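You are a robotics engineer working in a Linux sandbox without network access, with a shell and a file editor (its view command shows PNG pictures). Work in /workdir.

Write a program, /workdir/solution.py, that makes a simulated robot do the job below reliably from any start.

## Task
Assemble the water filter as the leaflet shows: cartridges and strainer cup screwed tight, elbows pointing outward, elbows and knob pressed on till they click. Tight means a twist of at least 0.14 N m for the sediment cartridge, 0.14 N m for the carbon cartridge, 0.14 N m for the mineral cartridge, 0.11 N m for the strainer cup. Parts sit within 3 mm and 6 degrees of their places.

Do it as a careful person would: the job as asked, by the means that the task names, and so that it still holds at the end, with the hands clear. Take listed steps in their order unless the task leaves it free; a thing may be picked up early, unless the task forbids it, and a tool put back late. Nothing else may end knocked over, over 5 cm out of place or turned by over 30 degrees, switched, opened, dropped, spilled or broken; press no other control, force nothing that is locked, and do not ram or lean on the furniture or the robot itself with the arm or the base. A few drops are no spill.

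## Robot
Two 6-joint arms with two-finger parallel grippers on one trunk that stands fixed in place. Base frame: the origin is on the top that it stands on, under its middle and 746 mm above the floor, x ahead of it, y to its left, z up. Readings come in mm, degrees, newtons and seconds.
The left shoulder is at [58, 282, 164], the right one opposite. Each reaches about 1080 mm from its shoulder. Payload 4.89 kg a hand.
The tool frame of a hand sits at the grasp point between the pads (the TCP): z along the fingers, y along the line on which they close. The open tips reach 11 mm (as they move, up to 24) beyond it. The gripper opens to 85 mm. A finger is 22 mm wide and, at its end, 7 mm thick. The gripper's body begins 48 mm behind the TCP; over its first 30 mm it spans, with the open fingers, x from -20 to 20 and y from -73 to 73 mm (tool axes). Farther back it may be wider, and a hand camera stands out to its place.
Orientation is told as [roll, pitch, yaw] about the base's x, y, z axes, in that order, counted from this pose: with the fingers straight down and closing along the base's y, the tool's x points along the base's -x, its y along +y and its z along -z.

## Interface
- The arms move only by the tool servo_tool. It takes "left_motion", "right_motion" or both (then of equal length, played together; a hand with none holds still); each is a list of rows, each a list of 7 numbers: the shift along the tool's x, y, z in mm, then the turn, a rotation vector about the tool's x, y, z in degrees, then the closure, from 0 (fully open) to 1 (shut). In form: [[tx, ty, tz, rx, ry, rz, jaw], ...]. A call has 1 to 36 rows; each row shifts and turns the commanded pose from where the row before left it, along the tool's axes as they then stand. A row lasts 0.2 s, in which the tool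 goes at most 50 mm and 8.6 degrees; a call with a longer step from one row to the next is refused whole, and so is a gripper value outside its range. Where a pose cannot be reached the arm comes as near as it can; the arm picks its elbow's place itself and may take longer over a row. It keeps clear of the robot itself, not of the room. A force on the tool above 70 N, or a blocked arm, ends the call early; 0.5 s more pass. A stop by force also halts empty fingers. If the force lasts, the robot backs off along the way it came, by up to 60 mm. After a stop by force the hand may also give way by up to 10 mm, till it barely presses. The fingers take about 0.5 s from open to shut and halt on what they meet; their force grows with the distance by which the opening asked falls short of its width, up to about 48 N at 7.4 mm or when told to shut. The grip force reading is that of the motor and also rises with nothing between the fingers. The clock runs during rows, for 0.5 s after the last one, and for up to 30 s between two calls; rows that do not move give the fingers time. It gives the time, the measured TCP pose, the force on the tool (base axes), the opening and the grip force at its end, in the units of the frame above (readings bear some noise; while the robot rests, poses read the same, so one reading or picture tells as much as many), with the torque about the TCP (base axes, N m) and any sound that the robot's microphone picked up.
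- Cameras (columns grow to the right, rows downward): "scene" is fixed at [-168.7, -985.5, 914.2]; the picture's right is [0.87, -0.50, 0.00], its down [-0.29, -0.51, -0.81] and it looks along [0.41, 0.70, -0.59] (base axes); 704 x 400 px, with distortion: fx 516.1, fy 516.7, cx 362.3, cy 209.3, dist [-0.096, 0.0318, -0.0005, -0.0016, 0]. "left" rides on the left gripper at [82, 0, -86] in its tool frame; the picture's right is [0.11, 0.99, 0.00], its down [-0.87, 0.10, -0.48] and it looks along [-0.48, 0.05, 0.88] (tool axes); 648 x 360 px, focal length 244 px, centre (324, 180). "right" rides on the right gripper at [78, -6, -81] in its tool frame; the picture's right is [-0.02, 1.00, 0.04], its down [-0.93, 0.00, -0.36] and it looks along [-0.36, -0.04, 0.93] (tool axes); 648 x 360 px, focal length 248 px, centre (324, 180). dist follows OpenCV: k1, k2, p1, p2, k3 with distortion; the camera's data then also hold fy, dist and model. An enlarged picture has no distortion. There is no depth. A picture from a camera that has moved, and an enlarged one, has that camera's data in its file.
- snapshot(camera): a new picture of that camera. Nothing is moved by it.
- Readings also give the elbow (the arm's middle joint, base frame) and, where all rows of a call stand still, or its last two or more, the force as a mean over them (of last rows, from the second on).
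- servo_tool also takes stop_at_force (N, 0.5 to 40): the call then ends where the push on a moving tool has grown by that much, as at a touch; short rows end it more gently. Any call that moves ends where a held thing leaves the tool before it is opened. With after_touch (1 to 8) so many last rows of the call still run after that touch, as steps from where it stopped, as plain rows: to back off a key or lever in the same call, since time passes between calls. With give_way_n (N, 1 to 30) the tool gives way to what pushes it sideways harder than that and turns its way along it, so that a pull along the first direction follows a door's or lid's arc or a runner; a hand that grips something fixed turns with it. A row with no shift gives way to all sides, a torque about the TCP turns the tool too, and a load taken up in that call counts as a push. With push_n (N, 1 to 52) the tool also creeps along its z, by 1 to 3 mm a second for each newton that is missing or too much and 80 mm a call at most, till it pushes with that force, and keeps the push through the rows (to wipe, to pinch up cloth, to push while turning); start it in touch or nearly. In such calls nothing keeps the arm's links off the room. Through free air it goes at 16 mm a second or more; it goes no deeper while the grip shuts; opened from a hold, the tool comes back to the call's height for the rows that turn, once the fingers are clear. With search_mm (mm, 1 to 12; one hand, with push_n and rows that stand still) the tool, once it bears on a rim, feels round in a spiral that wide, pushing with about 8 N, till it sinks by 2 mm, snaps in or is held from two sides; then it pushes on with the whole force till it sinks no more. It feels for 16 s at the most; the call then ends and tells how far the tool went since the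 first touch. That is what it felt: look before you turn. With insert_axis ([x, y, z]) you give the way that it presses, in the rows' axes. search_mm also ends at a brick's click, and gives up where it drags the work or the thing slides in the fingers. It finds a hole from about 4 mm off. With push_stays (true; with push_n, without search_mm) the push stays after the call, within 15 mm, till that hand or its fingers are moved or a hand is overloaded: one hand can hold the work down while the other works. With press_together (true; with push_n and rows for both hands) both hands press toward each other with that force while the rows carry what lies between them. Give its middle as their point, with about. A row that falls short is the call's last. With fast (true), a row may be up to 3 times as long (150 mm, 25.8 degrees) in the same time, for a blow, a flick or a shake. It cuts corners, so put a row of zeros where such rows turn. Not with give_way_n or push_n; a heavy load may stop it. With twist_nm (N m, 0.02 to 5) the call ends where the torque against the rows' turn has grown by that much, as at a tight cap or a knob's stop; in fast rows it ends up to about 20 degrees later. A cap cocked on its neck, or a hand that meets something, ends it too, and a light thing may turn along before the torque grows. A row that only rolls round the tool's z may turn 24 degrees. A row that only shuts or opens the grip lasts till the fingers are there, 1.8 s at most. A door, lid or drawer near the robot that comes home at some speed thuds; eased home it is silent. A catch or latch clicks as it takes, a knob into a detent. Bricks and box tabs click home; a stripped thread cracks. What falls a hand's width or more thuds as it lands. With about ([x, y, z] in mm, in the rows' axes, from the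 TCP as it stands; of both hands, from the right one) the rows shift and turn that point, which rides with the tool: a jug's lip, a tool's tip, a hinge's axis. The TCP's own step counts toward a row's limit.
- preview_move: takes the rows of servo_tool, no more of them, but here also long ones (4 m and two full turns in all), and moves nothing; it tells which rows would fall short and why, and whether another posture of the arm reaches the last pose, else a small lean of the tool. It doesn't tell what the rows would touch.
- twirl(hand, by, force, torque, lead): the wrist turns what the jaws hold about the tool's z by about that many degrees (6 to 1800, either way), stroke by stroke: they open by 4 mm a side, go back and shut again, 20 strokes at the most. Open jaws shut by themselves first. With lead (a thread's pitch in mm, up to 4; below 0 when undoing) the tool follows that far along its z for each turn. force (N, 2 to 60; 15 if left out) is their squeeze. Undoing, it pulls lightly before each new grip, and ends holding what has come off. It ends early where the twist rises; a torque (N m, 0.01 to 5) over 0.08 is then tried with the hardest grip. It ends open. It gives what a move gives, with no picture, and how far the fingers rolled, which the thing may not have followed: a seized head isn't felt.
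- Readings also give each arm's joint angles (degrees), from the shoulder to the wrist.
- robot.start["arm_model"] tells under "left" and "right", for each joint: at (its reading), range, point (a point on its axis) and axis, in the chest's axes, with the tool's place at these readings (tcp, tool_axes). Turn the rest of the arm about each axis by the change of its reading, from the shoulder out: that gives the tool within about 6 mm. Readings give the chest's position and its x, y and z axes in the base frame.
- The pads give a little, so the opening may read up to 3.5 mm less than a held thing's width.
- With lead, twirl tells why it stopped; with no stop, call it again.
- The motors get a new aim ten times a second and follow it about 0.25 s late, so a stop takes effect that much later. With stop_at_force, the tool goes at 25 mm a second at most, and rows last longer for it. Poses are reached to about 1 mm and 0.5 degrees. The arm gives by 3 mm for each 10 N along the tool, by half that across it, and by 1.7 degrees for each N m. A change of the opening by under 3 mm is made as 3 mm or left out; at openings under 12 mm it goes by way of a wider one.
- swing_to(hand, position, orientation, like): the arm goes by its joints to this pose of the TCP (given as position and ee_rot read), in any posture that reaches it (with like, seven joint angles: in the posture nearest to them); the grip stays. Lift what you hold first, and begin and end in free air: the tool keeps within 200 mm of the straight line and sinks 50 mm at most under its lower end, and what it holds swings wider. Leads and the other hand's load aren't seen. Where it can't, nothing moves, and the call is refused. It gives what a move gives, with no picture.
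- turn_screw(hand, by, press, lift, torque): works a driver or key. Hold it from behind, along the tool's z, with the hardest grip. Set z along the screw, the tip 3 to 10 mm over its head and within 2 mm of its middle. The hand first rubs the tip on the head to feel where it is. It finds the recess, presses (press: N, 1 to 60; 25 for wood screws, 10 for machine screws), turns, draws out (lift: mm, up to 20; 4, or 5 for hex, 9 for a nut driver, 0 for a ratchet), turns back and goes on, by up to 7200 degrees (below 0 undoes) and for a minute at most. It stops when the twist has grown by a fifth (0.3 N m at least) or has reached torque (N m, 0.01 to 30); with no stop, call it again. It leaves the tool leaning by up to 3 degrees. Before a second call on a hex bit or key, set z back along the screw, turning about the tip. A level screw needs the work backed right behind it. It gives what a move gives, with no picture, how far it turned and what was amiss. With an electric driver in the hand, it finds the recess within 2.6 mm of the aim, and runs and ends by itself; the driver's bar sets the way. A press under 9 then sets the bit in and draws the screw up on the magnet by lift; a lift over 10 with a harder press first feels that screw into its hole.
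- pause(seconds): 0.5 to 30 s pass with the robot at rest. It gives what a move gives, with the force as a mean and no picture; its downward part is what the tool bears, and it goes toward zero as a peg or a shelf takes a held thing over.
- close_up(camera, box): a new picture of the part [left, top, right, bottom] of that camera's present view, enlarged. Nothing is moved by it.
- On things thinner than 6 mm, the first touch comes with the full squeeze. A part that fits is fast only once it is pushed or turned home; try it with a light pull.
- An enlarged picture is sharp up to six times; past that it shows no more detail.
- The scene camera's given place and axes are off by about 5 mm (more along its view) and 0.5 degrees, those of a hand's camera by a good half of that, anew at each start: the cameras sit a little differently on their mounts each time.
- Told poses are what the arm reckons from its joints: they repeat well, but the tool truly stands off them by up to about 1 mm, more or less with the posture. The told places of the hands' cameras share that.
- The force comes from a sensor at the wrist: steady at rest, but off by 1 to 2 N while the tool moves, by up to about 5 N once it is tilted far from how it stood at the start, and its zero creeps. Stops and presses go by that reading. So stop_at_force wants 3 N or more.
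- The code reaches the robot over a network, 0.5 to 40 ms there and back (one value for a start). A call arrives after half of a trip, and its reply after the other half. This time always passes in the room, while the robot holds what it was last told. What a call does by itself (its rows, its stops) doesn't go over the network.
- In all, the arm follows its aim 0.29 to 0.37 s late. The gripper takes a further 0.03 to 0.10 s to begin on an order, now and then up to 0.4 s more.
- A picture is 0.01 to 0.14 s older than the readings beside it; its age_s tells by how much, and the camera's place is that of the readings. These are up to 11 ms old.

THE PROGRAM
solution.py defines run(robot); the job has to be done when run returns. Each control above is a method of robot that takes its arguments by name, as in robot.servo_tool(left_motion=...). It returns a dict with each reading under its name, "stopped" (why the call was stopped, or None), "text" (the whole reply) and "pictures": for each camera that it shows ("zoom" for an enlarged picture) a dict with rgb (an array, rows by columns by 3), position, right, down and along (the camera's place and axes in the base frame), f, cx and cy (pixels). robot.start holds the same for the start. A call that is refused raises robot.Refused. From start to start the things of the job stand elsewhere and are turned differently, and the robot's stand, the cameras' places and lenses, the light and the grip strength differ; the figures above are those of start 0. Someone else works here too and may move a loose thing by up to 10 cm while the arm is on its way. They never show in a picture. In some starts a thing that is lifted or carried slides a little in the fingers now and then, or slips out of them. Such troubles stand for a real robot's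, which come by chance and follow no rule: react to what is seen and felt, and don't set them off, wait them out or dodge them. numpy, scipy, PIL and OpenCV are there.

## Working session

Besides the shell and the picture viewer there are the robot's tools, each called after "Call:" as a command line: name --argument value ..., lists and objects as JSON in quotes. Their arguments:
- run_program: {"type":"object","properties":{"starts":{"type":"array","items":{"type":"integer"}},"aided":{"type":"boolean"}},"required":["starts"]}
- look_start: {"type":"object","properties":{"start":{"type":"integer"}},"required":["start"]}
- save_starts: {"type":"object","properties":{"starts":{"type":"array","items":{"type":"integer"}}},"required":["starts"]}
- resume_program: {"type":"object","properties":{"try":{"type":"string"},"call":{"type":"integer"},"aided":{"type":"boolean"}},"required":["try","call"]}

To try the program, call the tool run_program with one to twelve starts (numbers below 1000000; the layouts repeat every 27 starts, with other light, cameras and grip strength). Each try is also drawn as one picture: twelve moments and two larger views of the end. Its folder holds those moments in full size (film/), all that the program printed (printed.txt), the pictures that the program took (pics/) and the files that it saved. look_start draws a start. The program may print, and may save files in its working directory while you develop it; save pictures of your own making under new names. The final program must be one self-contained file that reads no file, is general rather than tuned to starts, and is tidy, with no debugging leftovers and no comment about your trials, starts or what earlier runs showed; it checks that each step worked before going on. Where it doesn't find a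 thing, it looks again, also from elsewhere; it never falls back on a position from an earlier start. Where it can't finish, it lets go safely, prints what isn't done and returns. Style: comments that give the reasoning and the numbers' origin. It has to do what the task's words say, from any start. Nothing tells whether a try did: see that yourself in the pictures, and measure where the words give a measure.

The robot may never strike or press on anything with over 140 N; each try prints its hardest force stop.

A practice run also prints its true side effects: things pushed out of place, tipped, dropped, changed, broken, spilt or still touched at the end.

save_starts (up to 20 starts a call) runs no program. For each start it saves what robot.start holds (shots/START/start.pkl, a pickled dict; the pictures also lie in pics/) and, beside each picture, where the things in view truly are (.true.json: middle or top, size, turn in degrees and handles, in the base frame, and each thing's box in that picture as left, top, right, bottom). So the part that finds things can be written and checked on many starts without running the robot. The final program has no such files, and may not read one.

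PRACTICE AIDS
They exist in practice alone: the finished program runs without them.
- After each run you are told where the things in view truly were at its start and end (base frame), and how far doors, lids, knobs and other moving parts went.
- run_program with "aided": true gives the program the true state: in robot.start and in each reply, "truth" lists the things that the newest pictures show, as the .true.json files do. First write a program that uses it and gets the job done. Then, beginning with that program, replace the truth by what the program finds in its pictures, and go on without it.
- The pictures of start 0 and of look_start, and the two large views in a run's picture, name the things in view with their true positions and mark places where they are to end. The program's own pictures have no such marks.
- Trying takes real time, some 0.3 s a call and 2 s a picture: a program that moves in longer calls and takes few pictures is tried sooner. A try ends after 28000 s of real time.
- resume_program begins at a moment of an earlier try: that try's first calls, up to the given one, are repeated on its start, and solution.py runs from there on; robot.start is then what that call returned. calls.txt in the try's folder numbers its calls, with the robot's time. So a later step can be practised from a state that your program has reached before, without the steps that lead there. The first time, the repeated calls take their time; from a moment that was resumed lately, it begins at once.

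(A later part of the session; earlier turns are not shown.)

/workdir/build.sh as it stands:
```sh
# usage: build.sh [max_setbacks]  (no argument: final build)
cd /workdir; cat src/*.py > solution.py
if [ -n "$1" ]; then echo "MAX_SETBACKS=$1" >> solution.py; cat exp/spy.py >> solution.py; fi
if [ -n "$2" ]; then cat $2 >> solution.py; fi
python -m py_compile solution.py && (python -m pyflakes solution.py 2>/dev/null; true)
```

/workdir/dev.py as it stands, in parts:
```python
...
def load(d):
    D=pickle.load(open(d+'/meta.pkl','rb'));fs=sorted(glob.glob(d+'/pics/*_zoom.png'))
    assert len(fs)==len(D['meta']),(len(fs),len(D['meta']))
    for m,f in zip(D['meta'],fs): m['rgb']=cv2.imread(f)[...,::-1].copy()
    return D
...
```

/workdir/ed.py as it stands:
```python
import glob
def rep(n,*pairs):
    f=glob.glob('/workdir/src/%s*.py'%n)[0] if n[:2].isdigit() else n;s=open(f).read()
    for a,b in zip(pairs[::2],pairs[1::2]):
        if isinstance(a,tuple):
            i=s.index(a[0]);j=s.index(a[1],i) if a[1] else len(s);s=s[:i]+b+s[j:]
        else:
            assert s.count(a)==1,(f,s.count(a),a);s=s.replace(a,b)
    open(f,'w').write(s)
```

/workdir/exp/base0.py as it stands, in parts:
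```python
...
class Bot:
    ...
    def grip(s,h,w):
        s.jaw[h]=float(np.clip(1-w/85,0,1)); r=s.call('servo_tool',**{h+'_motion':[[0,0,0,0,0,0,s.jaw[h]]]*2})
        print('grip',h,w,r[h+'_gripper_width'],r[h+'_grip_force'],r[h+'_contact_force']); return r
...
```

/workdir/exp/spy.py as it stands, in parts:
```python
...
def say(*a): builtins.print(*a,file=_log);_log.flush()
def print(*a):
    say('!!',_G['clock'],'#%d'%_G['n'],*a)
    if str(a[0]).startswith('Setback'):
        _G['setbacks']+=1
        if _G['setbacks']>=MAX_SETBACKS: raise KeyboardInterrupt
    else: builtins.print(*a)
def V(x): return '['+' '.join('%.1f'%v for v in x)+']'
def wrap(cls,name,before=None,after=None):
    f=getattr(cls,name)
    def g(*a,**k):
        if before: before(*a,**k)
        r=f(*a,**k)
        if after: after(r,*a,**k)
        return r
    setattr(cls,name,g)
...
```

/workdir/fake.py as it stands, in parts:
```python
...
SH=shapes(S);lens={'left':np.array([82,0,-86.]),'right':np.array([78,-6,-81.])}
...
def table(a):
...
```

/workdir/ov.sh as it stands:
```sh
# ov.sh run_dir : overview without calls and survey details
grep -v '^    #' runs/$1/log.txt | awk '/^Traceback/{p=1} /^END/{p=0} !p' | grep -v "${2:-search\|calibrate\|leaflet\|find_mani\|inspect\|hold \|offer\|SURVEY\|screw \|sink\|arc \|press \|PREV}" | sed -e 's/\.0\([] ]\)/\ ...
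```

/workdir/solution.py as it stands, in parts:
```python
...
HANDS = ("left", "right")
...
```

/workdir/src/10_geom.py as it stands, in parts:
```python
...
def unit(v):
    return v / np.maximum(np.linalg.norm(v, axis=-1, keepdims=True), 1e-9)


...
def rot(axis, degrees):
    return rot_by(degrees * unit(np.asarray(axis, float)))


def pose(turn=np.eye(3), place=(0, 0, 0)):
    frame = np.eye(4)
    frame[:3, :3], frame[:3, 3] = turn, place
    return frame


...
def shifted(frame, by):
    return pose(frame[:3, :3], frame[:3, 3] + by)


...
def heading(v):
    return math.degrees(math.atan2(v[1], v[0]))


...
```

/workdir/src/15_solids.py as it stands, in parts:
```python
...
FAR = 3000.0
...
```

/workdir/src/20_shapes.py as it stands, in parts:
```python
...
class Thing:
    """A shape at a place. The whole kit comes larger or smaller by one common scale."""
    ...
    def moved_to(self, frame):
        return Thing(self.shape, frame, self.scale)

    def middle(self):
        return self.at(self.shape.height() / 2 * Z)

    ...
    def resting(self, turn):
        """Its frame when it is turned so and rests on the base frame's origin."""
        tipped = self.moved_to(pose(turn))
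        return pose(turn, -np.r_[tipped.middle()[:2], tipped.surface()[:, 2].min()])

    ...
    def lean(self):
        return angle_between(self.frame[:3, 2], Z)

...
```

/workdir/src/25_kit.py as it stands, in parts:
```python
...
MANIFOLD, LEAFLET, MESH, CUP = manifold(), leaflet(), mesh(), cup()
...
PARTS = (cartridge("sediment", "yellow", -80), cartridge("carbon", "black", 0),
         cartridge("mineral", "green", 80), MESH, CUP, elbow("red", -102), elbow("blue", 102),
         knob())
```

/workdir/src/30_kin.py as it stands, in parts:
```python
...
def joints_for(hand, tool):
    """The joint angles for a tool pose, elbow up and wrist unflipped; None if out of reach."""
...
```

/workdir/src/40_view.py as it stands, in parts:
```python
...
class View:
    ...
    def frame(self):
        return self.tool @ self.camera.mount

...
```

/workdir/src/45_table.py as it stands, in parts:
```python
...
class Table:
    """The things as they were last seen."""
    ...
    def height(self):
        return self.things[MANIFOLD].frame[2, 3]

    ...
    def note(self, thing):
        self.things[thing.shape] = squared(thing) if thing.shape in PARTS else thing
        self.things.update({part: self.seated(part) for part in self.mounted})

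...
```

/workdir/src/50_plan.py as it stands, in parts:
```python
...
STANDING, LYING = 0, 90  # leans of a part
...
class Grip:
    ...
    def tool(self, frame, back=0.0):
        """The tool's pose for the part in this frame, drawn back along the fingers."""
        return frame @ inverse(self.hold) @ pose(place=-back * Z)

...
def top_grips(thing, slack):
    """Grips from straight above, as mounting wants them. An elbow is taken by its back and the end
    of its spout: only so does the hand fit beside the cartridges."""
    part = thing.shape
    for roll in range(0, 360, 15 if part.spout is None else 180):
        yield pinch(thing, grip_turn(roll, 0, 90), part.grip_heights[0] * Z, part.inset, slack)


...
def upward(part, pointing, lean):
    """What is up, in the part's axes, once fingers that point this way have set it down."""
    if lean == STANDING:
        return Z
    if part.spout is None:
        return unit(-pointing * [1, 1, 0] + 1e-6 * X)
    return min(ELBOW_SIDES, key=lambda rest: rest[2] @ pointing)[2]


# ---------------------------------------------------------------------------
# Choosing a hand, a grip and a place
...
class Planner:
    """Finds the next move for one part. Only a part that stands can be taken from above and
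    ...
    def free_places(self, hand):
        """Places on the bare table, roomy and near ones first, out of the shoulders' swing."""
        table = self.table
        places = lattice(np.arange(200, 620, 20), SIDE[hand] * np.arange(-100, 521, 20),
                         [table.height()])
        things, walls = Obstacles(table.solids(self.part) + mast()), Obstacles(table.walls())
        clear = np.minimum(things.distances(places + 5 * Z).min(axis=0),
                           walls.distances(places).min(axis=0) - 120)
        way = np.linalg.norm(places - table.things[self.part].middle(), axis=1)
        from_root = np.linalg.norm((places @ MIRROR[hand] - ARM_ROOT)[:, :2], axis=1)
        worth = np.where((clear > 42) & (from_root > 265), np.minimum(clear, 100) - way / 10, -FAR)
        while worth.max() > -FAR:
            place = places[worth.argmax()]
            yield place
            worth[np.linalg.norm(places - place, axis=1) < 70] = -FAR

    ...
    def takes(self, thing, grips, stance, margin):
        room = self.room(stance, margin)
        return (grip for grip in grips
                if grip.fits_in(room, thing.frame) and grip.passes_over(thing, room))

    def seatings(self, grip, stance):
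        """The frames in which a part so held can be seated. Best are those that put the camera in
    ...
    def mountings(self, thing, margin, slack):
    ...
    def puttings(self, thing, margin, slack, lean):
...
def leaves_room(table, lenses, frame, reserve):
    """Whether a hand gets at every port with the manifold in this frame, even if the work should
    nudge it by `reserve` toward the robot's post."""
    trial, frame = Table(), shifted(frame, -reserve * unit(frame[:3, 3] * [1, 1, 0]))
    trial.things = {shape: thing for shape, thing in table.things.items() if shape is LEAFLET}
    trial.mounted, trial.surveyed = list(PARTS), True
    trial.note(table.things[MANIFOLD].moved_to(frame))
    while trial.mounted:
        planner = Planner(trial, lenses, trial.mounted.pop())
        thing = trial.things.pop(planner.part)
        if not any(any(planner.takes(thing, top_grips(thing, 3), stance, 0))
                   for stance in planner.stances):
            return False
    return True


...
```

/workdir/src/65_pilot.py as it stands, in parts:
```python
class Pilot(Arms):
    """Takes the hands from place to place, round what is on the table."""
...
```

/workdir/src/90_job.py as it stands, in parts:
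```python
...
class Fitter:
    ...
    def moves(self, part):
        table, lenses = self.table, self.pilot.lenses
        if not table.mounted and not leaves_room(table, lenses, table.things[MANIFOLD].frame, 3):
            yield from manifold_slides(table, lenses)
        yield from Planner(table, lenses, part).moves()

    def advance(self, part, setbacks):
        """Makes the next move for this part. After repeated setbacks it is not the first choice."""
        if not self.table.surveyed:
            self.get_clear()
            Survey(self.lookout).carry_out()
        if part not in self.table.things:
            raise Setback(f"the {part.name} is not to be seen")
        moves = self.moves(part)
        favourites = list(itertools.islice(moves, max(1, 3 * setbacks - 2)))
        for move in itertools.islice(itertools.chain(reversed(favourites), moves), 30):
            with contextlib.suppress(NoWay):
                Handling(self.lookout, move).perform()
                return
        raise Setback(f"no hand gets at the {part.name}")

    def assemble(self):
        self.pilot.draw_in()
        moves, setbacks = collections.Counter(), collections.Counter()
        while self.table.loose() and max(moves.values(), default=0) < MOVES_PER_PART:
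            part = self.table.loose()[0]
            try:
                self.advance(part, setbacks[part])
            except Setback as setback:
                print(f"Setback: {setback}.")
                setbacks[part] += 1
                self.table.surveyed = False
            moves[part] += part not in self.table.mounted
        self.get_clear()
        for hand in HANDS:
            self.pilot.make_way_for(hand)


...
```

```bash
cd /workdir && cat dev.py | head -40; echo ----; cat fake.py; echo ----; cat drop.py; ls tables | head -40
```

```text
import pickle,glob,numpy as np,cv2,json
def load(d):
    D=pickle.load(open(d+'/meta.pkl','rb'));fs=sorted(glob.glob(d+'/pics/*_zoom.png'))
    assert len(fs)==len(D['meta']),(len(fs),len(D['meta']))
    for m,f in zip(D['meta'],fs): m['rgb']=cv2.imread(f)[...,::-1].copy()
    return D
def ortho(ms,xr,yr,z,mmpp):
    xs=np.arange(xr[1],xr[0],-mmpp);ys=np.arange(yr[1],yr[0],-mmpp);out=np.zeros((len(xs),len(ys),3),'u1')
    P=np.stack([*np.meshgrid(xs,ys,indexing='ij'),np.full(out.shape[:2],z)],-1)
    for p in ms:
        q=(P-p['position'])@np.c_[p['right'],p['down'],p['along']]
        u=(p['cx']+p['f']*q[...,0]/q[...,2]-.5).astype('f4');v=(p['cy']+p['f']*q[...,1]/q[...,2]-.5).astype('f4')
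        ok=(u>=0)&(v>=0)&(u<=647)&(v<=359); out[ok]=cv2.remap(p['rgb'],u,v,cv2.INTER_LINEAR)[ok]
    return out
def show(ims,cols,f='/tmp/a.png'):
    h=max(i.shape[0] for i in ims);w=max(i.shape[1] for i in ims);rows=-(-len(ims)//cols);W=np.zeros((rows*h,cols*w,3),'u1')
    for k,i in enumerate(ims): W[k//cols*h:k//cols*h+i.shape[0],k%cols*w:k%cols*w+i.shape[1]]=i if i.ndim==3 else i[...,None]
    cv2.imwrite(f,W[...,::-1])
def mosaic(ms):
    f=min(m['f'] for m in ms)
    lo=np.min([-np.array([m['cx'],m['cy']])*f/m['f'] for m in ms],0);hi=np.max([(np.array(m['rgb'].shape[1::-1])-[m['cx'],m['cy']])*f/m['f'] for m in ms],0)
    sz=tuple(np.round(hi-lo).astype(int));out=np.zeros((sz[1],sz[0],3),'u1')
    for m in ms:
        k=f/m['f'];o=(.5-np.array([m['cx'],m['cy']]))*k-lo-.5
        cv2.warpAffine(m['rgb'],np.array([[k,0,o[0]],[0,k,o[1]]]),sz,out,borderMode=cv2.BORDER_TRANSPARENT)
    return dict(ms[0],rgb=out,f=f,cx=-lo[0],cy=-lo[1])
def get(D,h,tag): return mosaic([m for m in D['meta'] if m['hand']==h and m['tag']==tag])
STARTS=[0,1,2,3,4,5,6,8,9,10,12,17]
import types,sys,time,os
def lib(upto='59'):
    src=''.join(open(f).read() for f in sorted(glob.glob('/workdir/src/*.py')) if os.path.basename(f)[:2]<=upto)
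    fn='/tmp/sol_%d.py'%os.getpid();open(fn,'w').write(src);m=types.ModuleType('sol');sys.modules['sol']=m;exec(compile(src,fn,'exec'),m.__dict__);return m
def view(S,D,h,tag,mount):
    ms=[m for m in D['meta'] if m['hand']==h and m['tag']==tag];m=ms[0]
    bl=[S.block(m['tool'],lo,hi) for lo,hi,_ in S.gripper_boxes(m['w'],mount[:3,3])[:-1]]+[S.rod(*l) for l in S.arm_links(h,m['q'])[:4]+S.arm_links(S.OTHER[h],m['qo'])[:2]]
    return S.View(ms,m['tool'],types.SimpleNamespace(mount=mount,cast=D.get('cast',{}).get(h,np.ones(3,'f4'))),bl)
def draw(S,v,things,crop=None,size=320,reach=.4,dots=True):
    im=v.rgb.copy();o=np.zeros(2);k=1
    if crop is not None:
        t=things[0];P=v.pixels(t.at(t.shape.edges[:,:3]));c=(P.min(0)+P.max(0))/2;r=(P.max(0)-P.min(0)).max()*crop;k=size/r;o=c-r/2
----
# kinematic dry run of the whole job: fake.py layout[:seed] ...
from dev import *
S=lib('99');from sol import *
SH=shapes(S);lens={'left':np.array([82,0,-86.]),'right':np.array([78,-6,-81.])}
class Robot:
    class Refused(Exception): pass
    def __init__(s):
        s.t={h:tool_pose(h,resting_joints()) for h in HANDS};s.w={h:85. for h in HANDS};s.start=s.read();s.rows=0
        s.start['pictures']={h:dict(position=carry(s.t[h],lens[h]),right=s.t[h][:3,:3]@[0,1,0],down=s.t[h][:3,:3]@[-.9,0,-.436],along=s.t[h][:3,:3]@[-.436,0,.9],f=245,rgb=np.zeros((360,648,3))) for h in HANDS}
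    def read(s):
        r=dict(stopped=None,text='')
        for h in HANDS: r.update({h+'_position':s.t[h][:3,3],h+'_ee_rot':Rotation.from_matrix(s.t[h][:3,:3]@DOWN).as_euler('xyz',degrees=True),h+'_gripper_width':s.w[h],h+'_contact_force':[0,0,0],h+'_torque':[0,0,0]})
        for h in HANDS:
            q=joints_for(h,s.t[h])
            if q is not None: r[h+'_joint angles']=np.insert(q,2,0)
        return r
    def servo_tool(s,**k):
        h='left' if 'left_motion' in k else 'right'
        for r in k[h+'_motion']: s.t[h]=s.t[h]@pose(rot_by(np.array(r[3:6])),r[:3]);s.w[h]=85*(1-r[6]);s.rows+=1
        return s.read()
    def preview_move(s,**k): return dict(text='')
def out(x): sys.stdout.write(x);sys.stdout.flush()
def _pr(x): out('<%s>'%x);S.MOVES_PER_PART=0
S.print=_pr
def survey(s): s.table.surveyed=True
Survey.carry_out=survey;Lookout.inspect=lambda s,h,sh:s.table.things[sh];Lookout.inspect_hold=lambda s,h,held:held;Lookout.inspect_seat=lambda s,h,p:s.table.seated(p)
Handling.squeeze=lambda s:s.pilot.jaws(s.hand,s.grip.width);Handling.press=Handling.sink=lambda s:None
Handling.touch_down=lambda s,tool,h:s.pilot.line(s.hand,tool)
def screw(s):
    n=3*len(s.stroke_poses()[0])-3
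    if n<60: out('arc%d'%n)
Handling.screw=screw
_p=Handling.perform;G={}
def perform(s):
    m=s.move;g=m.grip;T=s.table;tl=lambda f:angle_between(g.tool(f)[:3,2],-Z);t0=time.process_time()-G['t']
    if G.get('p')!=s.part: out(' '+s.part.name[:2]+':');G['p']=s.part
    out('%s%s%s%s%s'%(m.hand[0].upper(),m.swivel or '','' if m.kind=='mount' else 'SLIDE' if m.kind=='slide' else 's' if m.goal[2,2]>.9 else 'l','' if g.opening-g.width>11 or m.kind=='slide' else '!%.1f'%((g.opening-g.width)/2),'' if t0<8 else '[%.0fs]'%t0))
    try: _p(s)
    except NoWay: out('NOWAY');raise
    finally: G['t']=time.process_time()
Handling.perform=perform
def table(a):
    s,_,seed=a.partition(':');T=Table();T.surveyed=True
    for k,v in pickle.load(open('tables/%s.pkl'%s,'rb')).items():T.note(Thing(SH[k],*v))
    if seed:
        d=np.random.default_rng(int(seed)*100+int(s))
        for p in PARTS:
            t=T.things[p]
            for _ in range(200):
                turn=rot(Z,d.uniform(0,360))@(t.frame[:3,:3] if p.spout is None or t.lean()<5 else ELBOW_SIDES[d.integers(2)]);xy=t.middle()+d.uniform(0,100)*rot(Z,d.uniform(0,360))[0]
                on=any(Obstacles(T.things[b].solids()[:1]).distances([[*xy[:2],T.height()+5]])[0,0]<0 for b in BOARDS)
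                n=t.moved_to(shifted(t.resting(turn),[*xy[:2],T.height()+on*10*T.scale()]))
                if Obstacles(T.solids(p)+mast()+feet()+T.walls()).distances(n.surface()+Z).min()>0 and xy[0]>120: T.note(n);break
    return T
if __name__=='__main__':
  for a in sys.argv[1:]:
    S.MOVES_PER_PART=9;R=Robot();F=Fitter(R);F.table.__dict__=table(a).__dict__;F.pilot.draw_in=lambda:None
    out(a);G['t']=t0=time.process_time();F.assemble();out(' => %s %.0fs\n'%([p.name for p in F.table.loose()] or 'ok',time.process_time()-t0))
----
# drop.py first last : each case = one part dropped near its seat with the earlier ones mounted
from fake import *
import fake
def case(n):
    d=np.random.default_rng(n);T=table(str(d.integers(27)));k=n%8;p=PARTS[k]
    if not leaves_room(T,lens,T.things[MANIFOLD].frame,3):
        m=next(manifold_slides(T,lens));T.note(T.things[MANIFOLD].moved_to(m.goal))
    T.mounted=list(PARTS[:k]);t=T.things[p];T.note(t);R=p.rests()
    while True:
        turn=R[d.integers(len(R))];xy=T.seated(p).middle()+d.uniform(0,170)*rot(Z,d.uniform(0,360))[0]
        on=lambda b:Obstacles(T.things[b].solids()[:1]).distances([[*xy[:2],T.height()+5]])[0,0]<0
        z=DECK+2.1 if on(MANIFOLD) else 10*any(map(on,BOARDS))
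        m=t.moved_to(shifted(t.resting(turn),[*xy[:2],T.height()+z*T.scale()]))
        if Obstacles(T.solids(p)+mast()+feet()+T.walls()).distances(np.r_[m.surface()+Z,[m.middle()]]).min()>0: T.note(m);return T,p,z
class Stop(Exception): pass
def pr(x): out('<%s>'%x);raise Stop
S.print=pr
if __name__=='__main__':
  for n in (range(*map(int,sys.argv[1].split('-'))) if '-' in sys.argv[1] else map(int,sys.argv[1:])):
    T,p,z=case(n);R=Robot();F=Fitter(R);F.table.__dict__=T.__dict__;G['p']=None
    out('%d %s z%d'%(n,T.things[p].middle()[:2].round().astype(int),z));G['t']=t0=time.process_time()
    try:
        for _ in range(9):
            F.advance(p,0)
            if p in F.table.mounted: out(' ok');break
        else: out(' LOOP')
    except Setback as e: out(' FAIL '+p.name[:4])
    out(' %.0fs\n'%(time.process_time()-t0))
0.pkl
1.pkl
10.pkl
11.pkl
12.pkl
13.pkl
14.pkl
15.pkl
16.pkl
17.pkl
18.pkl
19.pkl
2.pkl
20.pkl
21.pkl
22.pkl
23.pkl
24.pkl
25.pkl
26.pkl
3.pkl
4.pkl
5.pkl
6.pkl
7.pkl
8.pkl
9.pkl
```

```bash
cd /workdir && export OMP_NUM_THREADS=1 OPENBLAS_NUM_THREADS=1 && cat > t27.py <<'E'
from fake import *
T=table('9')
print({k.name:(t.middle().round(),round(heading(t.frame[:3,0])),round(t.scale,3)) for k,t in T.things.items() if k in (MANIFOLD,LEAFLET)})
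b=T.things[MANIFOLD]
T.mounted=list(PARTS[:5])
T.note(Thing(MANIFOLD,pose(rot(Z,177),(293,21,b.frame[2,3])),b.scale))
p=PARTS[5];t=T.things[p]
for dx in (0,-1,1):
  T.note(Thing(MANIFOLD,pose(rot(Z,177+dx*.5),(293+dx,21,b.frame[2,3])),b.scale))
  T.note(t.moved_to(shifted(t.resting(rot(Z,-31)),(331,404,T.height()))))
  P=Planner(T,lens,p);t0=time.process_time()
  for m in itertools.islice(P.moves(),4): print(m.kind,m.hand,m.swivel,m.goal[:3,3].round(),round(heading(m.goal[:3,0])),joints_for(m.hand,m.grip.tool(T.things[p].frame)).round(),joints_for(m.hand,m.grip.tool(m.goal)).round(),round(time.process_time()-t0))
E
python t27.py; awk '$1>=800 && $1<=960' runs/025_start117/calls.txt | awk '{printf "%s:%s%s ", $1,int($2),substr($4,1,1)}'
```

```text
{'manifold': (array([293.,  20.,  23.]), 177, np.float64(0.968)), 'leaflet': (array([486.,  -2., 132.]), -101, 1)}
mount right 0 [394.  56.  34.] -3 [ 63.  61.  41. 103.  90.   4.] [ 41.  22. 106. 128.  90. -46.] 0
mount right 35 [394.  56.  34.] -3 [ 63.  61.  41. 103.  90.   4.] [ 41.  22. 106. 128.  90. -46.] 1
put left 0 [340. 400.  -1.] -31 [-28. -14. 151. 130.  87.  23.] [-26. -12. 149. 130.  87.  24.] 1
put left 0 [340. 400.  -1.] -31 [ -28.  -14.  151.  130.   87. -157.] [ -26.  -12.  149.  130.   87. -156.] 1
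mount right 0 [393.  56.  34.] -4 [ 63.  61.  41. 103.  90.   4.] [ 41.  22. 106. 128.  90. -45.] 0
mount right 35 [393.  56.  34.] -4 [ 63.  61.  41. 103.  90.   4.] [ 41.  22. 106. 128.  90. -45.] 1
put left 0 [340. 400.  -1.] -31 [-28. -14. 151. 130.  87.  23.] [-26. -12. 149. 130.  87.  24.] 1
put left 0 [340. 400.  -1.] -31 [ -28.  -14.  151.  130.   87. -157.] [ -26.  -12.  149.  130.   87. -156.] 1
mount right 0 [394.  57.  34.] -3 [ 63.  61.  41. 103.  90.   4.] [ 41.  22. 106. 128.  90. -46.] 0
mount right 35 [394.  57.  34.] -3 [ 63.  61.  41. 103.  90.   4.] [ 41.  22. 106. 128.  90. -46.] 1
put left 0 [340. 400.  -1.] -31 [-28. -14. 151. 130.  87.  23.] [-26. -12. 149. 130.  87.  24.] 1
put left 0 [340. 400.  -1.] -31 [ -28.  -14.  151.  130.   87. -157.] [ -26.  -12.  149.  130.   87. -156.] 1
800:1357c 801:1357c 802:1357c 803:1357c 804:1357c 805:1358p 806:1360s 807:1360c 808:1360c 809:1360c 810:1360c 811:1360c 812:1360c 813:1384p 814:1388s 815:1388c 816:1388p 817:1392s 818:1392c 819:1392p 820:1395s 821:1395c 822:1412s 823:1412p 824:1414s 825:1419s 826:1419c 827:1420s 828:1424s 829:1425s 830:1427s 831:1427p 832:1431s 833:1431c 834:1433s 835:1436s 836:1438s 837:1440s 838:1444p 839:1449s 840:1450s 841:1450p 842:1458s 843:1461s 844:1461c 845:1462s 846:1466s 847:1468s 848:1470s 849:1471p 850:1478s 851:1480s 852:1482s 853:1482c 854:1484s 855:1488s 856:1489s 857:1491s 858:1493p 859:1496s 860:1497s 861:1497p 862:1503s 863:1508s 864:1508c 865:1509s 866:1513s 867:1514s 868:1516s 869:1516p 870:1518s 871:1518c 872:1520s 873:1524s 874:1525s 875:1527s 876:1530s 877:1530p 878:1531s 879:1531c 880:1533s 881:1536s 882:1538s 883:1540s 884:1540p 885:1541s 886:1541c 887:1543s 888:1547s 889:1548s 890:1550s 891:1553s 892:1553p 893:1554s 894:1554c 895:1556s 896:1559s 897:1561s 898:1563s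 899:1563p 900:1565s 901:1565c 902:1567s 903:1570s 904:1572s 905:1574s 906:1576s 907:1576p 908:1578s 909:1578c 910:1579s 911:1583s 912:1584s 913:1586s 914:1586p 915:1588s 916:1588c 917:1590s 918:1593s 919:1595s 920:1597s 921:1599s 922:1599p 923:1601s 924:1601c 925:1602s 926:1606s 927:1607s 928:1609s 929:1609p 930:1611s 931:1611c 932:1613s 933:1617s 934:1618s 935:1620s 936:1622s 937:1622p 938:1624s 939:1624c 940:1625s 941:1629s 942:1630s 943:1632s 944:1632p 945:1634s 946:1634c 947:1636s 948:1639s 949:1641s 950:1643s 951:1645s 952:1645p 953:1647s 954:1647c 955:1648s 956:1652s 957:1654s 958:1656s 959:1656p 960:1658s 
```

```bash
cd /workdir && cp solution.py old/final_v6.py && export OMP_NUM_THREADS=1 OPENBLAS_NUM_THREADS=1 && python - <<'E'
import json,glob
for f in sorted(glob.glob('/workdir/runs/025_start117/pics/*.json'))[:4]:
    print(f,{k:v for k,v in json.load(open(f)).items() if k in('position','f','camera')})
E
cat > t27.py <<'E'
from fake import *
T=table('9')
b=T.things[MANIFOLD]
T.mounted=list(PARTS[:5])
p=PARTS[5];t=T.things[p]
d=np.random.default_rng(0)
for n in range(8):
  L={h:lens[h]+d.uniform(-7,7,3) for h in HANDS}
  T.note(Thing(MANIFOLD,pose(rot(Z,177),(293,21,b.frame[2,3])),b.scale))
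  T.note(t.moved_to(shifted(t.resting(rot(Z,-31)),(340,400,T.height()))))
  P=Planner(T,L,p);t0=time.process_time()
  for m in itertools.islice(P.moves(),1): print(L['right'].round(),m.kind,m.hand,m.swivel,m.goal[:3,3].round(),round(heading(m.goal[:3,0])),round(time.process_time()-t0,1),P.dead_ends)
E
python t27.py
```

```text
/workdir/runs/025_start117/pics/000_left.json {'position': [454.9, 151.4, 378.2], 'f': 243.6}
/workdir/runs/025_start117/pics/000_right.json {'position': [417.1, -262.5, 436.9], 'f': 229.8}
/workdir/runs/025_start117/pics/000_scene.json {'position': [224.0, 908.8, 327.3], 'f': 521.3}
/workdir/runs/025_start117/pics/011_zoom.json {'position': [289.7, 40.1, 449.7], 'f': 367.2}
[ 71.  -2. -75.] put left 0 [340. 400.  -1.] -1 0.4 Counter({(('left', 0), (np.float64(6.0), np.float64(8.0)), (np.float64(6.0), np.float64(8.0))): 0})
[ 84.  -2. -88.] mount right 0 [394.  56.  34.] -3 0.4 Counter({(('right', 0), (np.float64(6.0), np.float64(8.0)), (np.float64(7.0), np.float64(1.0))): 0})
[ 73.  -1. -80.] mount right 0 [394.  56.  34.] -3 0.3 Counter({(('right', 0), (np.float64(6.0), np.float64(8.0)), (np.float64(7.0), np.float64(1.0))): 0})
[ 73.  -4. -79.] mount right 0 [394.  56.  34.] -3 0.4 Counter({(('right', 0), (np.float64(6.0), np.float64(8.0)), (np.float64(7.0), np.float64(1.0))): 0})
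[ 85.  -3. -79.] mount right 0 [394.  56.  34.] -3 0.4 Counter({(('right', 0), (np.float64(6.0), np.float64(8.0)), (np.float64(7.0), np.float64(1.0))): 0})
[ 81.  -6. -84.] mount right 0 [394.  56.  34.] -3 0.3 Counter({(('right', 0), (np.float64(6.0), np.float64(8.0)), (np.float64(7.0), np.float64(1.0))): 0})
[ 76.  -5. -83.] mount right 0 [394.  56.  34.] -3 0.3 Counter({(('right', 0), (np.float64(6.0), np.float64(8.0)), (np.float64(7.0), np.float64(1.0))): 0})
[ 83. -10. -79.] mount right 0 [394.  56.  34.] -3 0.4 Counter({(('right', 0), (np.float64(6.0), np.float64(8.0)), (np.float64(7.0), np.float64(1.0))): 0})
```

Call:
save_starts --starts '[117]'

```text
shots/117: start.pkl, pics/000_scene.true.json, pics/000_right.true.json, pics/000_left.true.json
```

```bash
cd /workdir && export OMP_NUM_THREADS=1 OPENBLAS_NUM_THREADS=1 && cat > t27.py <<'E'
from fake import *
st=pickle.load(open('shots/117/start.pkl','rb'))
class R0: start=st
L=Pilot(R0,Table()).lenses;print(L)
for t in json.load(open(glob.glob('shots/117/pics/*scene*.true.json')[0])):
    if 'manif' in t['name'] or 'leaf' in t['name']: print(t)
T=table('9')
b=T.things[MANIFOLD]
T.mounted=list(PARTS[:5])
p=PARTS[5];t=T.things[p]
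for yaw in (-61,-31,-1):
  T.note(Thing(MANIFOLD,pose(rot(Z,177),(293,21,b.frame[2,3])),b.scale))
  T.note(t.moved_to(shifted(t.resting(rot(Z,yaw)),(340,400,T.height()))))
  P=Planner(T,L,p);t0=time.process_time()
  for m in itertools.islice(P.moves(),1): print(yaw,m.kind,m.hand,m.swivel,m.goal[:3,3].round(),round(heading(m.goal[:3,0])),round(time.process_time()-t0,1),P.dead_ends)
E
python t27.py
```

```text
{'left': array([ 85.6,   0.6, -86.2]), 'right': array([ 78.8,  -0.6, -81. ])}Traceback (most recent call last):
  File "/workdir/t27.py", line 6, in <module>
    if 'manif' in t['name'] or 'leaf' in t['name']: print(t)
                  ~^^^^^^^^
TypeError: string indices must be integers, not 'str'
```

```bash
cd /workdir && export OMP_NUM_THREADS=1 OPENBLAS_NUM_THREADS=1 && python - <<'E'
import json
d=json.load(open('/workdir/shots/117/pics/000_scene.true.json'))
print(d.keys())
for k,v in d.items():
    if isinstance(v,list):
        for t in v:
            if isinstance(t,dict) and ('manif' in t.get('name','') or 'leaf' in t.get('name','')): print(t)
E
sed -i '/true.json/d;/manif. in t/d' t27.py; python t27.py
```

```text
dict_keys(['time_s', 'things'])
{'name': 'filter manifold', 'centre': [294.0, 21.0, 24.0], 'size': [255.0, 139.0, 48.0], 'yaw': 177.0, 'tilt': 0, 'foot_top_z': [0.0, 48.0], 'box': [212, 251, 363, 295]}
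{'name': 'water filter leaflet', 'centre': [580.0, -20.0, 133.0], 'size': [420.0, 193.0, 265.0], 'yaw': -101.0, 'tilt': 0, 'foot_top_z': [0.0, 265.0], 'box': [18, 126, 232, 325]}
{'left': array([ 85.6,   0.6, -86.2]), 'right': array([ 78.8,  -0.6, -81. ])}
-61 mount right 0 [394.  56.  34.] -3 0.4 Counter({(('right', 0), (np.float64(6.0), np.float64(8.0)), (np.float64(7.0), np.float64(1.0))): 0})
-31 mount right 0 [394.  56.  34.] -3 0.3 Counter({(('right', 0), (np.float64(6.0), np.float64(8.0)), (np.float64(7.0), np.float64(1.0))): 0})
-1 mount left 0 [394.  56.  34.] -3 0.2 Counter({(('left', 0), (np.float64(6.0), np.float64(8.0)), (np.float64(7.0), np.float64(1.0))): 0})
```

```bash
cd /workdir && cat > exp/x1.py <<'E'
def _dump(s):
    T=s.table;_G.setdefault('tabs',[]).append(dict(n=_G['n'],things={k.name:(t.frame,t.scale) for k,t in T.things.items()},mounted=[p.name for p in T.mounted],lens=s.pilot.lenses,part=s.part.name))
    pickle.dump(_G['tabs'],open('tabs.pkl','wb'))
wrap(Handling,'perform',before=_dump)
wrap(Planner,'has_route',after=lambda r,s,m:r or say('  NOROUTE',m.kind,m.hand,m.swivel))
_tr=Pilot.travel
def _travel(s,*a,**k):
    try: _tr(s,*a,**k)
    except NoWay as e: say('  NOWAY',e,V(a[1][:3,3]));raise
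Pilot.travel=_travel
E
cat exp/x1.py >> exp/spy.py; echo "MOVES_PER_PART=9" > exp/x1.py; sh build.sh 12 exp/x1.py
```

```text
(no output)
```

Call:
run_program --starts '[117]' --aided true

```text
start 117: the program ran to its end; ended at 1492 s after 909 calls; force stops 0; side effects: none; picture: runs/027_start117/film.png
truly, at the start (base frame, mm): filter manifold middle [294.0, 21.0, 24.0], turned 177.0 degrees; mesh strainer middle [283.0, -200.0, 24.0], turned -113.0 degrees; sediment cartridge middle [310.0, 207.0, 32.0], turned 176.0 degrees; carbon cartridge middle [446.0, 271.0, 31.0], turned 180.0 degrees; mineral cartridge middle [199.0, 211.0, 28.0], turned 118.0 degrees; strainer cup middle [425.0, -234.0, 20.0], turned 97.0 degrees; red elbow middle [372.0, -268.0, 18.0], turned 109.0 degrees; blue elbow middle [324.0, -146.0, 15.0], turned -44.0 degrees; flow knob middle [236.0, -251.0, 21.0], turned 17.0 degrees; water filter leaflet middle [580.0, -20.0, 133.0], turned -101.0 degrees; cartridge board middle [346.0, 239.0, 8.0], turned -86.0 degrees; fittings board middle [282.0, -220.0, 8.0], turned -95.0 degrees
truly, at the end (base frame, mm): filter manifold middle [293.0, 20.0, 24.0], turned 177.0 degrees; mesh strainer middle [330.0, 59.0, 48.0], turned -86.0 degrees; sediment cartridge middle [369.0, -10.0, 89.0], turned 18.0 degrees; carbon cartridge middle [292.0, -7.0, 89.0], turned 152.0 degrees; mineral cartridge middle [214.0, -3.0, 89.0], turned -3.0 degrees; strainer cup middle [330.0, 59.0, 53.0], turned 138.0 degrees; red elbow middle [399.0, 56.0, 54.0], turned 177.0 degrees; blue elbow middle [191.0, 66.0, 54.0], turned 179.0 degrees; flow knob middle [260.0, 63.0, 48.0], turned 52.0 degrees
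The filter is assembled.
```

```bash
cd /workdir && sh ov.sh 027_start117 | tail -42
```

```text
  close stra [424.9 -233.2 19.9] lean180 ERR[-0.1 0.8 -0.1] 0 w325 q0.47 v37
  close red  [370 -263.1 20.7] lean93.9 ERR[-0.3 0.1 1.7] -1.1 w309 q0.43 v40
  close blue [320.3 -141.6 15.4] lean72.9 ERR[0.1 0.8 -0.1] -1.1 w316 q0.44 v43
  close flow [236.3 -250.4 21.9] lean0 ERR[0.3 0.6 0.9] 0 w183 q0.49 v46
MOVE 244 #185 sediment left 0 put [340 400 -0.4] lean 0 slant 38>52
MOVE 296 #206 sediment left 0 mount 
  seat sedi [369.2 -10.4 88.8] lean0.2 ERR[-0.8 0.6 -0.2] 0.2 misfit[0.3 0.3 0.2] q0.47 v53
MOVE 394 #254 carbon left 0 put [400 400 -0.4] lean 0 slant 45>45
MOVE 432 #273 carbon left 0 mount 
  seat carb [291.6 -6.6 88.7] lean0.2 ERR[-0.4 0.4 -0.3] 0.2 misfit[0.2 0.2 0.2] q0.49 v60
MOVE 536 #318 mineral left 0 put [340 400 -0.4] lean 0 slant 41>68
MOVE 575 #337 mineral left 0 mount 
  seat mine [214.8 -2.8 89.1] lean0.1 ERR[-0.2 0.2 0.1] 0.1 misfit[0.1 0.7 0.1] q0.46 v67
MOVE 680 #383 mesh strainer right 0 mount 
  seat mesh [329.5 59.5 49.2] lean0.8 ERR[-0.5 0.5 1.2] 0.8 misfit[0.2 1.3 0.8] q0.40 v72
MOVE 723 #412 strainer cup right 0 put [414.8 -419.6 15.9] lean 90 slant 30>60
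MOVE 763 #429 strainer cup right 0 put [420 -400 -0.4] lean 0 slant 38>52
MOVE 776 #434 strainer cup right 0 put [420 -400 -0.4] lean 0 slant 32>60
MOVE 806 #450 strainer cup right 0 mount 
  seat mesh [329.7 59.1 49] lean0.7 ERR[-0.3 0.1 1] 0.7 misfit[0.1 1.1 0.7] q0.40 v80
  seat stra [329.3 59.4 52.8] lean0.8 ERR[-0.7 0.4 -0.2] 0.8 misfit[0.3 0.1 0.8] q0.33 v84
MOVE 976 #553 red elbow right 0 put [348.1 -413.9 11.4] lean 94 slant 5>3
MOVE 1009 #570 red elbow right 0 put [360 -400 -0.4] lean 0 slant 42>52
MOVE 1042 #586 red elbow right 0 mount 
  seat red  [392.9 56.1 54] lean0.2 ERR[0.1 0 -1] 0.2 misfit[0.1 1.3 0.8] q0.38 v93
  seat red  [392.9 55.8 53.1] lean1.2 ERR[-0.9 -0.3 -1] 1.2 misfit[0.3 0.4 2.1] q0.35 v95
MOVE 1098 #629 blue elbow right 0 put [340 -400 -0.4] lean 0 slant 13>60
MOVE 1136 #646 blue elbow left 0 mount 
!! 1167 #661 Setback: stopped in row 5 (left hand): the held thing left the tool; the commanded pose is now the measured one.
  close blue [337.5 -320.5 10.5] lean93.9 ERR[0.1 0.3 -0.3] -0.1 w258 q0.36 v108
MOVE 1222 #720 blue elbow left 0 put [340 400 -0.4] lean 0 slant 26>68
MOVE 1282 #741 blue elbow right 0 mount 
  seat blue [196.3 65.3 55] lean0.8 ERR[0.1 -0.4 0] 0.8 misfit[0.2 2.3 0.8] q0.37 v115
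  seat blue [196.6 65.3 53] lean1.6 ERR[0.4 -0.4 -1.1] 1.6 misfit[0.6 0.3 1.6] q0.36 v117
MOVE 1340 #787 flow knob left 0 mount 
!! 1370.3 #802 Setback: stopped in row 4 (left hand): the held thing left the tool; the commanded pose is now the measured one.
  close flow [237.6 -252.1 21.9] lean0 ERR[-0.4 0.9 0.9] 0 w175 q0.48 v128
MOVE 1415 #861 flow knob left 0 mount 
  seat flow [260.4 62.2 50.4] lean0.1 ERR[0.4 0.2 0.4] 0.1 misfit[0 3.5 0.1] q0.46 v133
  seat flow [260.2 62.2 48.6] lean0.3 ERR[0.2 -0.8 0.6] 0.3 misfit[0 1.6 0.3] q0.45 v135
!! 1491.8 #909 The filter is assembled.
END 1491.8 real 1400 setbacks 2
```

```bash
cd /workdir && export OMP_NUM_THREADS=1 OPENBLAS_NUM_THREADS=1 && cat > t27.py <<'E'
from fake import *
D=[d for d in pickle.load(open('runs/027_start117/tabs.pkl','rb')) if d['n']==586][0]
T=Table();T.surveyed=True
for k,v in D['things'].items():T.things[SH[k]]=Thing(SH[k],*v)
T.mounted=[SH[k] for k in D['mounted']];L=D['lens']
p=PARTS[5];t=T.things[p]
for yaw in (-61,-45,-33,-31,-29,-15,-1):
  T.note(t.moved_to(shifted(t.resting(rot(Z,yaw)),(340,400,T.height()))))
  P=Planner(T,L,p);t0=time.process_time()
  for m in itertools.islice(P.moves(),1): print(yaw,m.kind,m.hand,m.swivel,m.goal[:3,3].round(),round(heading(m.goal[:3,0])),round(time.process_time()-t0,1),sum(P.dead_ends.values()))
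E
python t27.py; cat > /tmp/p.py <<'E'
import json,glob,numpy as np
for f in sorted(glob.glob('/workdir/runs/025_start117/pics/*_zoom.json'),key=lambda f:int(f.split('/')[-1].split('_')[0]))[-44:]:
    d=json.load(open(f));print(f.split('/')[-1][:4],d['position'],np.round(d['along'],2),end=' | ')
E
python /tmp/p.py
```

```text
-61 mount right 0 [393.  56.  34.] -3 0.3 0
-45 mount right 0 [393.  56.  34.] -3 0.3 0
-33 mount right 0 [393.  56.  34.] -3 0.3 0
-31 mount right 0 [393.  56.  34.] -3 0.3 0
-29 mount right 0 [393.  56.  34.] -3 0.3 0
-15 mount left 0 [393.  56.  34.] -3 0.2 0
-1 mount left 0 [393.  56.  34.] -3 0.2 0
855_ [475.1, -226.5, 421.2] [-0.34 -0.17 -0.92] | 856_ [475.1, -226.5, 421.2] [-0.34 -0.17 -0.92] | 857_ [475.1, -226.5, 421.2] [-0.34 -0.17 -0.92] | 858_ [475.1, -226.5, 421.2] [-0.34 -0.17 -0.92] | 859_ [475.1, -226.5, 421.2] [-0.34 -0.17 -0.92] | 862_ [315.1, -195.5, 450.5] [ 0.01 -0.24 -0.97] | 863_ [315.1, -195.5, 450.5] [ 0.01 -0.24 -0.97] | 864_ [315.1, -195.5, 450.5] [ 0.01 -0.24 -0.97] | 865_ [315.1, -195.5, 450.5] [ 0.01 -0.24 -0.97] | 866_ [315.1, -195.5, 450.5] [ 0.01 -0.24 -0.97] | 867_ [315.1, -195.5, 450.5] [ 0.01 -0.24 -0.97] | 871_ [198.5, -367.9, 331.6] [ 0.52  0.05 -0.85] | 874_ [363.8, -226.4, 331.8] [-0.1  -0.52 -0.85] | 877_ [374.9, -467.4, 330.5] [-0.14  0.16 -0.98] | 882_ [277.0, -311.2, 186.8] [ 0.17 -0.04 -0.98] | 889_ [290.7, -354.6, 152.1] [ 0.17 -0.07 -0.98] | 901_ [213.3, -290.3, 105.5] [ 0.73 -0.5  -0.46] | 910_ [371.4, 442.7, 177.6] [-0.37 -0.36 -0.86] | 921_ [402.0, 487.5, 180.0] [-0.32 -0.51 -0.8 ] | 928_ [396.3, 480.7, 146.0] [-0.31 -0.5  -0.8 ] | 936_ [401.7, 486.9, 179.2] [-0.32 -0.51 -0.8 ] | 944_ [396.3, 480.5, 145.2] [-0.32 -0.5  -0.8 ] | 952_ [402.2, 486.7, 179.7] [-0.32 -0.5  -0.8 ] | 959_ [395.9, 481.3, 145.4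] [-0.32 -0.51 -0.8 ] | 967_ [401.4, 487.3, 181.0] [-0.31 -0.51 -0.8 ] | 974_ [397.7, 480.5, 144.8] [-0.32 -0.5  -0.8 ] | 982_ [400.5, 488.0, 179.7] [-0.32 -0.51 -0.8 ] | 989_ [396.2, 480.4, 146.0] [-0.32 -0.5  -0.8 ] | 998_ [402.0, 486.3, 180.2] [-0.32 -0.5  -0.8 ] | 1005 [395.8, 480.5, 144.9] [-0.32 -0.51 -0.8 ] | 1013 [401.0, 486.9, 179.8] [-0.32 -0.51 -0.8 ] | 1020 [396.0, 481.2, 144.0] [-0.31 -0.51 -0.8 ] | 1028 [400.4, 488.0, 180.0] [-0.31 -0.5  -0.81] | 1035 [397.8, 481.1, 143.9] [-0.33 -0.51 -0.8 ] | 1043 [401.8, 487.3, 179.4] [-0.32 -0.5  -0.8 ] | 1051 [396.9, 479.3, 144.6] [-0.32 -0.5  -0.8 ] | 1059 [401.0, 487.3, 179.9] [-0.32 -0.5  -0.8 ] | 1066 [395.9, 480.2, 145.9] [-0.31 -0.5  -0.81] | 1074 [402.0, 487.0, 180.4] [-0.32 -0.5  -0.8 ] | 1081 [395.9, 480.5, 145.4] [-0.32 -0.51 -0.8 ] | 1089 [401.6, 486.5, 179.3] [-0.32 -0.5  -0.8 ] | 1096 [396.6, 480.7, 145.1] [-0.32 -0.51 -0.8 ] | 1104 [401.1, 487.0, 180.4] [-0.32 -0.5  -0.8 ] | 1112 [396.5, 480.9, 145.6] [-0.32 -0.51 -0.8 ] | 
```

```bash
cd /workdir && export OMP_NUM_THREADS=1 OPENBLAS_NUM_THREADS=1 && python - <<'E'
from ed import rep
rep('90','''    def advance(self, part, setbacks):
        """Makes the next move for this part. After repeated setbacks it is not the first choice."""
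''','''    def advance(self, part, choices):
        """Makes the next move for this part, drawn from so many of the best ones."""
''','''        favourites = list(itertools.islice(moves, max(1, 3 * setbacks - 2)))
        for move in itertools.islice(itertools.chain(reversed(favourites), moves), 30):
''','''        favourites = list(itertools.islice(moves, choices))
        self.lookout.dice.shuffle(favourites)
        for move in itertools.islice(itertools.chain(favourites, moves), 30):
''','''        moves, setbacks = collections.Counter(), collections.Counter()
''','''        moves, setbacks, choices = collections.Counter(), collections.Counter(), 1
''','''                self.advance(part, setbacks[part])
''','''                self.advance(part, choices)
                choices = 1
''','''                setbacks[part] += 1
''','''                # One setback may be chance; if they repeat, the same move shouldn't be made again.
                choices = 1 + 3 * setbacks[part]
                setbacks[part] += 1
''')
rep('50','''            if lean == STANDING:
                ways = (True for stance in self.stances
                        for grip in self.takes(thing, top_grips(thing, 6), stance, 8)
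                        for _ in self.seatings(grip, stance))
            else:
                ways = self.puttings(thing, 8, 6, STANDING)
            self.outlooks[key] = any(ways)
''','''            self.outlooks[key] = any(self.mountings(thing, 8, 6) if lean == STANDING
                                     else self.puttings(thing, 8, 6, STANDING))
''','''        while worth.max() > -FAR:
''','''        if table.things[self.part].lean() < 10:
            worth[way < 70] = -FAR  # standing it where it stands would gain nothing
        while worth.max() > -FAR:
''','''    trial, frame = Table(), shifted(frame, -reserve * unit(frame[:3, 3] * [1, 1, 0]))
    trial.things = {shape: thing for shape, thing in table.things.items() if shape is LEAFLET}
    trial.mounted, trial.surveyed = list(PARTS), True
    trial.note(table.things[MANIFOLD].moved_to(frame))
    while trial.mounted:
        planner = Planner(trial, lenses, trial.mounted.pop())
        thing = trial.things.pop(planner.part)
''','''    model, frame = Table(), shifted(frame, -reserve * unit(frame[:3, 3] * [1, 1, 0]))
    model.things = {shape: thing for shape, thing in table.things.items() if shape is LEAFLET}
    model.mounted, model.surveyed = list(PARTS), True
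    model.note(table.things[MANIFOLD].moved_to(frame))
    while model.mounted:
        planner = Planner(model, lenses, model.mounted.pop())
        thing = model.things.pop(planner.part)
''')
E
(timeout 560 python fake.py $(seq 0 13) > /tmp/f1.txt 2>&1 &  timeout 560 python fake.py $(seq 14 26) > /tmp/f2.txt 2>&1; wait); cat /tmp/f1.txt /tmp/f2.txt
```

```text
0 se:LsL ca:LsL mi:L me:RsR st:RsRarc45 re:LsL bl:LsL fl:L => ok 17s
1 ma:RSLIDE[48s] se:L ca:RsL mi:LsL me:L st:L35sLarc48 re:L35l!4.0R35sL bl:RlRsR fl:RsL => ok 76s
2 se:L ca:LsL mi:LlLsL me:R st:RsRarc48 re:RlLsL bl:RlRsR fl:R => ok 20s
3 se:LlLsL ca:RsR mi:LsL me:L st:RsLarc45 re:LlRsL bl:RsR fl:RsL => ok 29s
4 se:RsR ca:L mi:LsL me:R st:RlRsRarc45 re:RlRsL bl:RsR fl:L => ok 21s
5 se:LsL ca:LsL mi:LsL me:R st:RlRsRarc45 re:RlRsR bl:RsL fl:R => ok 19s
6 se:L ca:LsL mi:LsL me:R st:RsRarc48 re:RSLIDERlRsR bl:Rl!4.0RsR fl:L => ok 19s
7 se:L ca:L mi:R35sR me:R st:RsLarc39 re:LlRsR bl:RlRsR fl:L => ok 20s
8 se:LsL ca:LsL mi:RsR me:R st:RsRarc45 re:Rl!4.0LsR bl:RlLsL fl:R => ok 29s
9 se:LsL ca:LsL mi:LsL me:R st:RlRsRarc48 re:RlRsR bl:RsL fl:L => ok 23s
10 se:LsL ca:LsL mi:LlLsL me:R st:RlRsRarc45 re:Rl!4.0RsL bl:Rl!4.0LsL fl:R => ok 27s
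11 ma:RSLIDE[26s] se:LsL ca:LlLsL mi:LsL me:L35 st:RsRarc48 re:RlLsR bl:LsL fl:RsR => ok 53s
12 ma:RSLIDE se:LsL ca:LsL mi:L me:R st:RsRarc45 re:RsR bl:RlRsR fl:RsR => ok 19s
13 se:LsL ca:LsL mi:LlRsR me:R st:RsRarc48 re:Rl!4.0RsR bl:Rl!4.0RsR fl:L => ok 23s
14 se:LsL ca:LlLsL mi:LsL me:R st:RsRarc48 re:RsR bl:RlLsL fl:R => ok 19s
15 se:LsL ca:LsL mi:LsL me:R st:Rs!4.0Rarc39 re:LsL bl:RsR fl:L => ok 16s
16 ma:RSLIDE[43s] se:LsL ca:LsL mi:LsL me:L st:RlRsRarc48 re:LsL bl:RlRsR fl:RsR => ok 63s
17 se:LsL ca:LsL mi:LsL me:R st:RsLarc45 re:RlRsR bl:LsL fl:RsL => ok 19s
18 se:LsL ca:LsL mi:LsL me:R st:RsRarc45 re:RlRsR bl:RsR fl:L => ok 17s
19 se:LlLsL ca:LsL mi:LsL me:R st:RsRarc45 re:RsL bl:RlRsR fl:R => ok 22s
20 se:LsL ca:LsL mi:LsL me:R st:RsRarc45 re:LlLsR bl:Rl!4.0RsR fl:L => ok 19s
21 se:L ca:LsL mi:L me:R bl:Rl!4.0 st:RlLsRarc33 re:RsR bl:LsL fl:L35 => ok 27s
22 se:LsL ca:LsL mi:LsL me:R st:RlRsLarc45 re:LsR bl:RsR fl:L => ok 19s
23 se:L ca:LsL mi:LsL me:R st:RsLarc45 re:Rl!4.0RsL bl:RlRsR fl:R => ok 24s
24 se:LsL ca:LsL mi:LsL me:R st:RsRarc45 re:RlRsL bl:RlRsR fl:R => ok 19s
25 se:LlLsL ca:LsL mi:L me:R st:RlRsRarc48 re:Rl!4.0RsR bl:RlRsR fl:R => ok 28s
26 se:LsL ca:LsL mi:LsL me:R st:RsRarc48 re:LsL bl:RlLsL fl:R => ok 19s
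```

```bash
cd /workdir && export OMP_NUM_THREADS=1 OPENBLAS_NUM_THREADS=1 && (timeout 500 python drop.py 0-40 > /tmp/f1.txt 2>&1 &  timeout 500 python drop.py 40-80 > /tmp/f2.txt 2>&1; wait); cat /tmp/f1.txt /tmp/f2.txt | grep -c ' ok'; cat /tmp/f1.txt /tmp/f2.txt | grep -v ' ok'; sh build.sh 30
```

```text
73
39 [362  10] z36 FAIL flow 6s
51 [316 122] z36 FAIL mesh 15s
70 [104 -43] z0 bl:RSLIDE[28s] FAIL blue 62s
71 [385  94] z36 FAIL flow 26s
```

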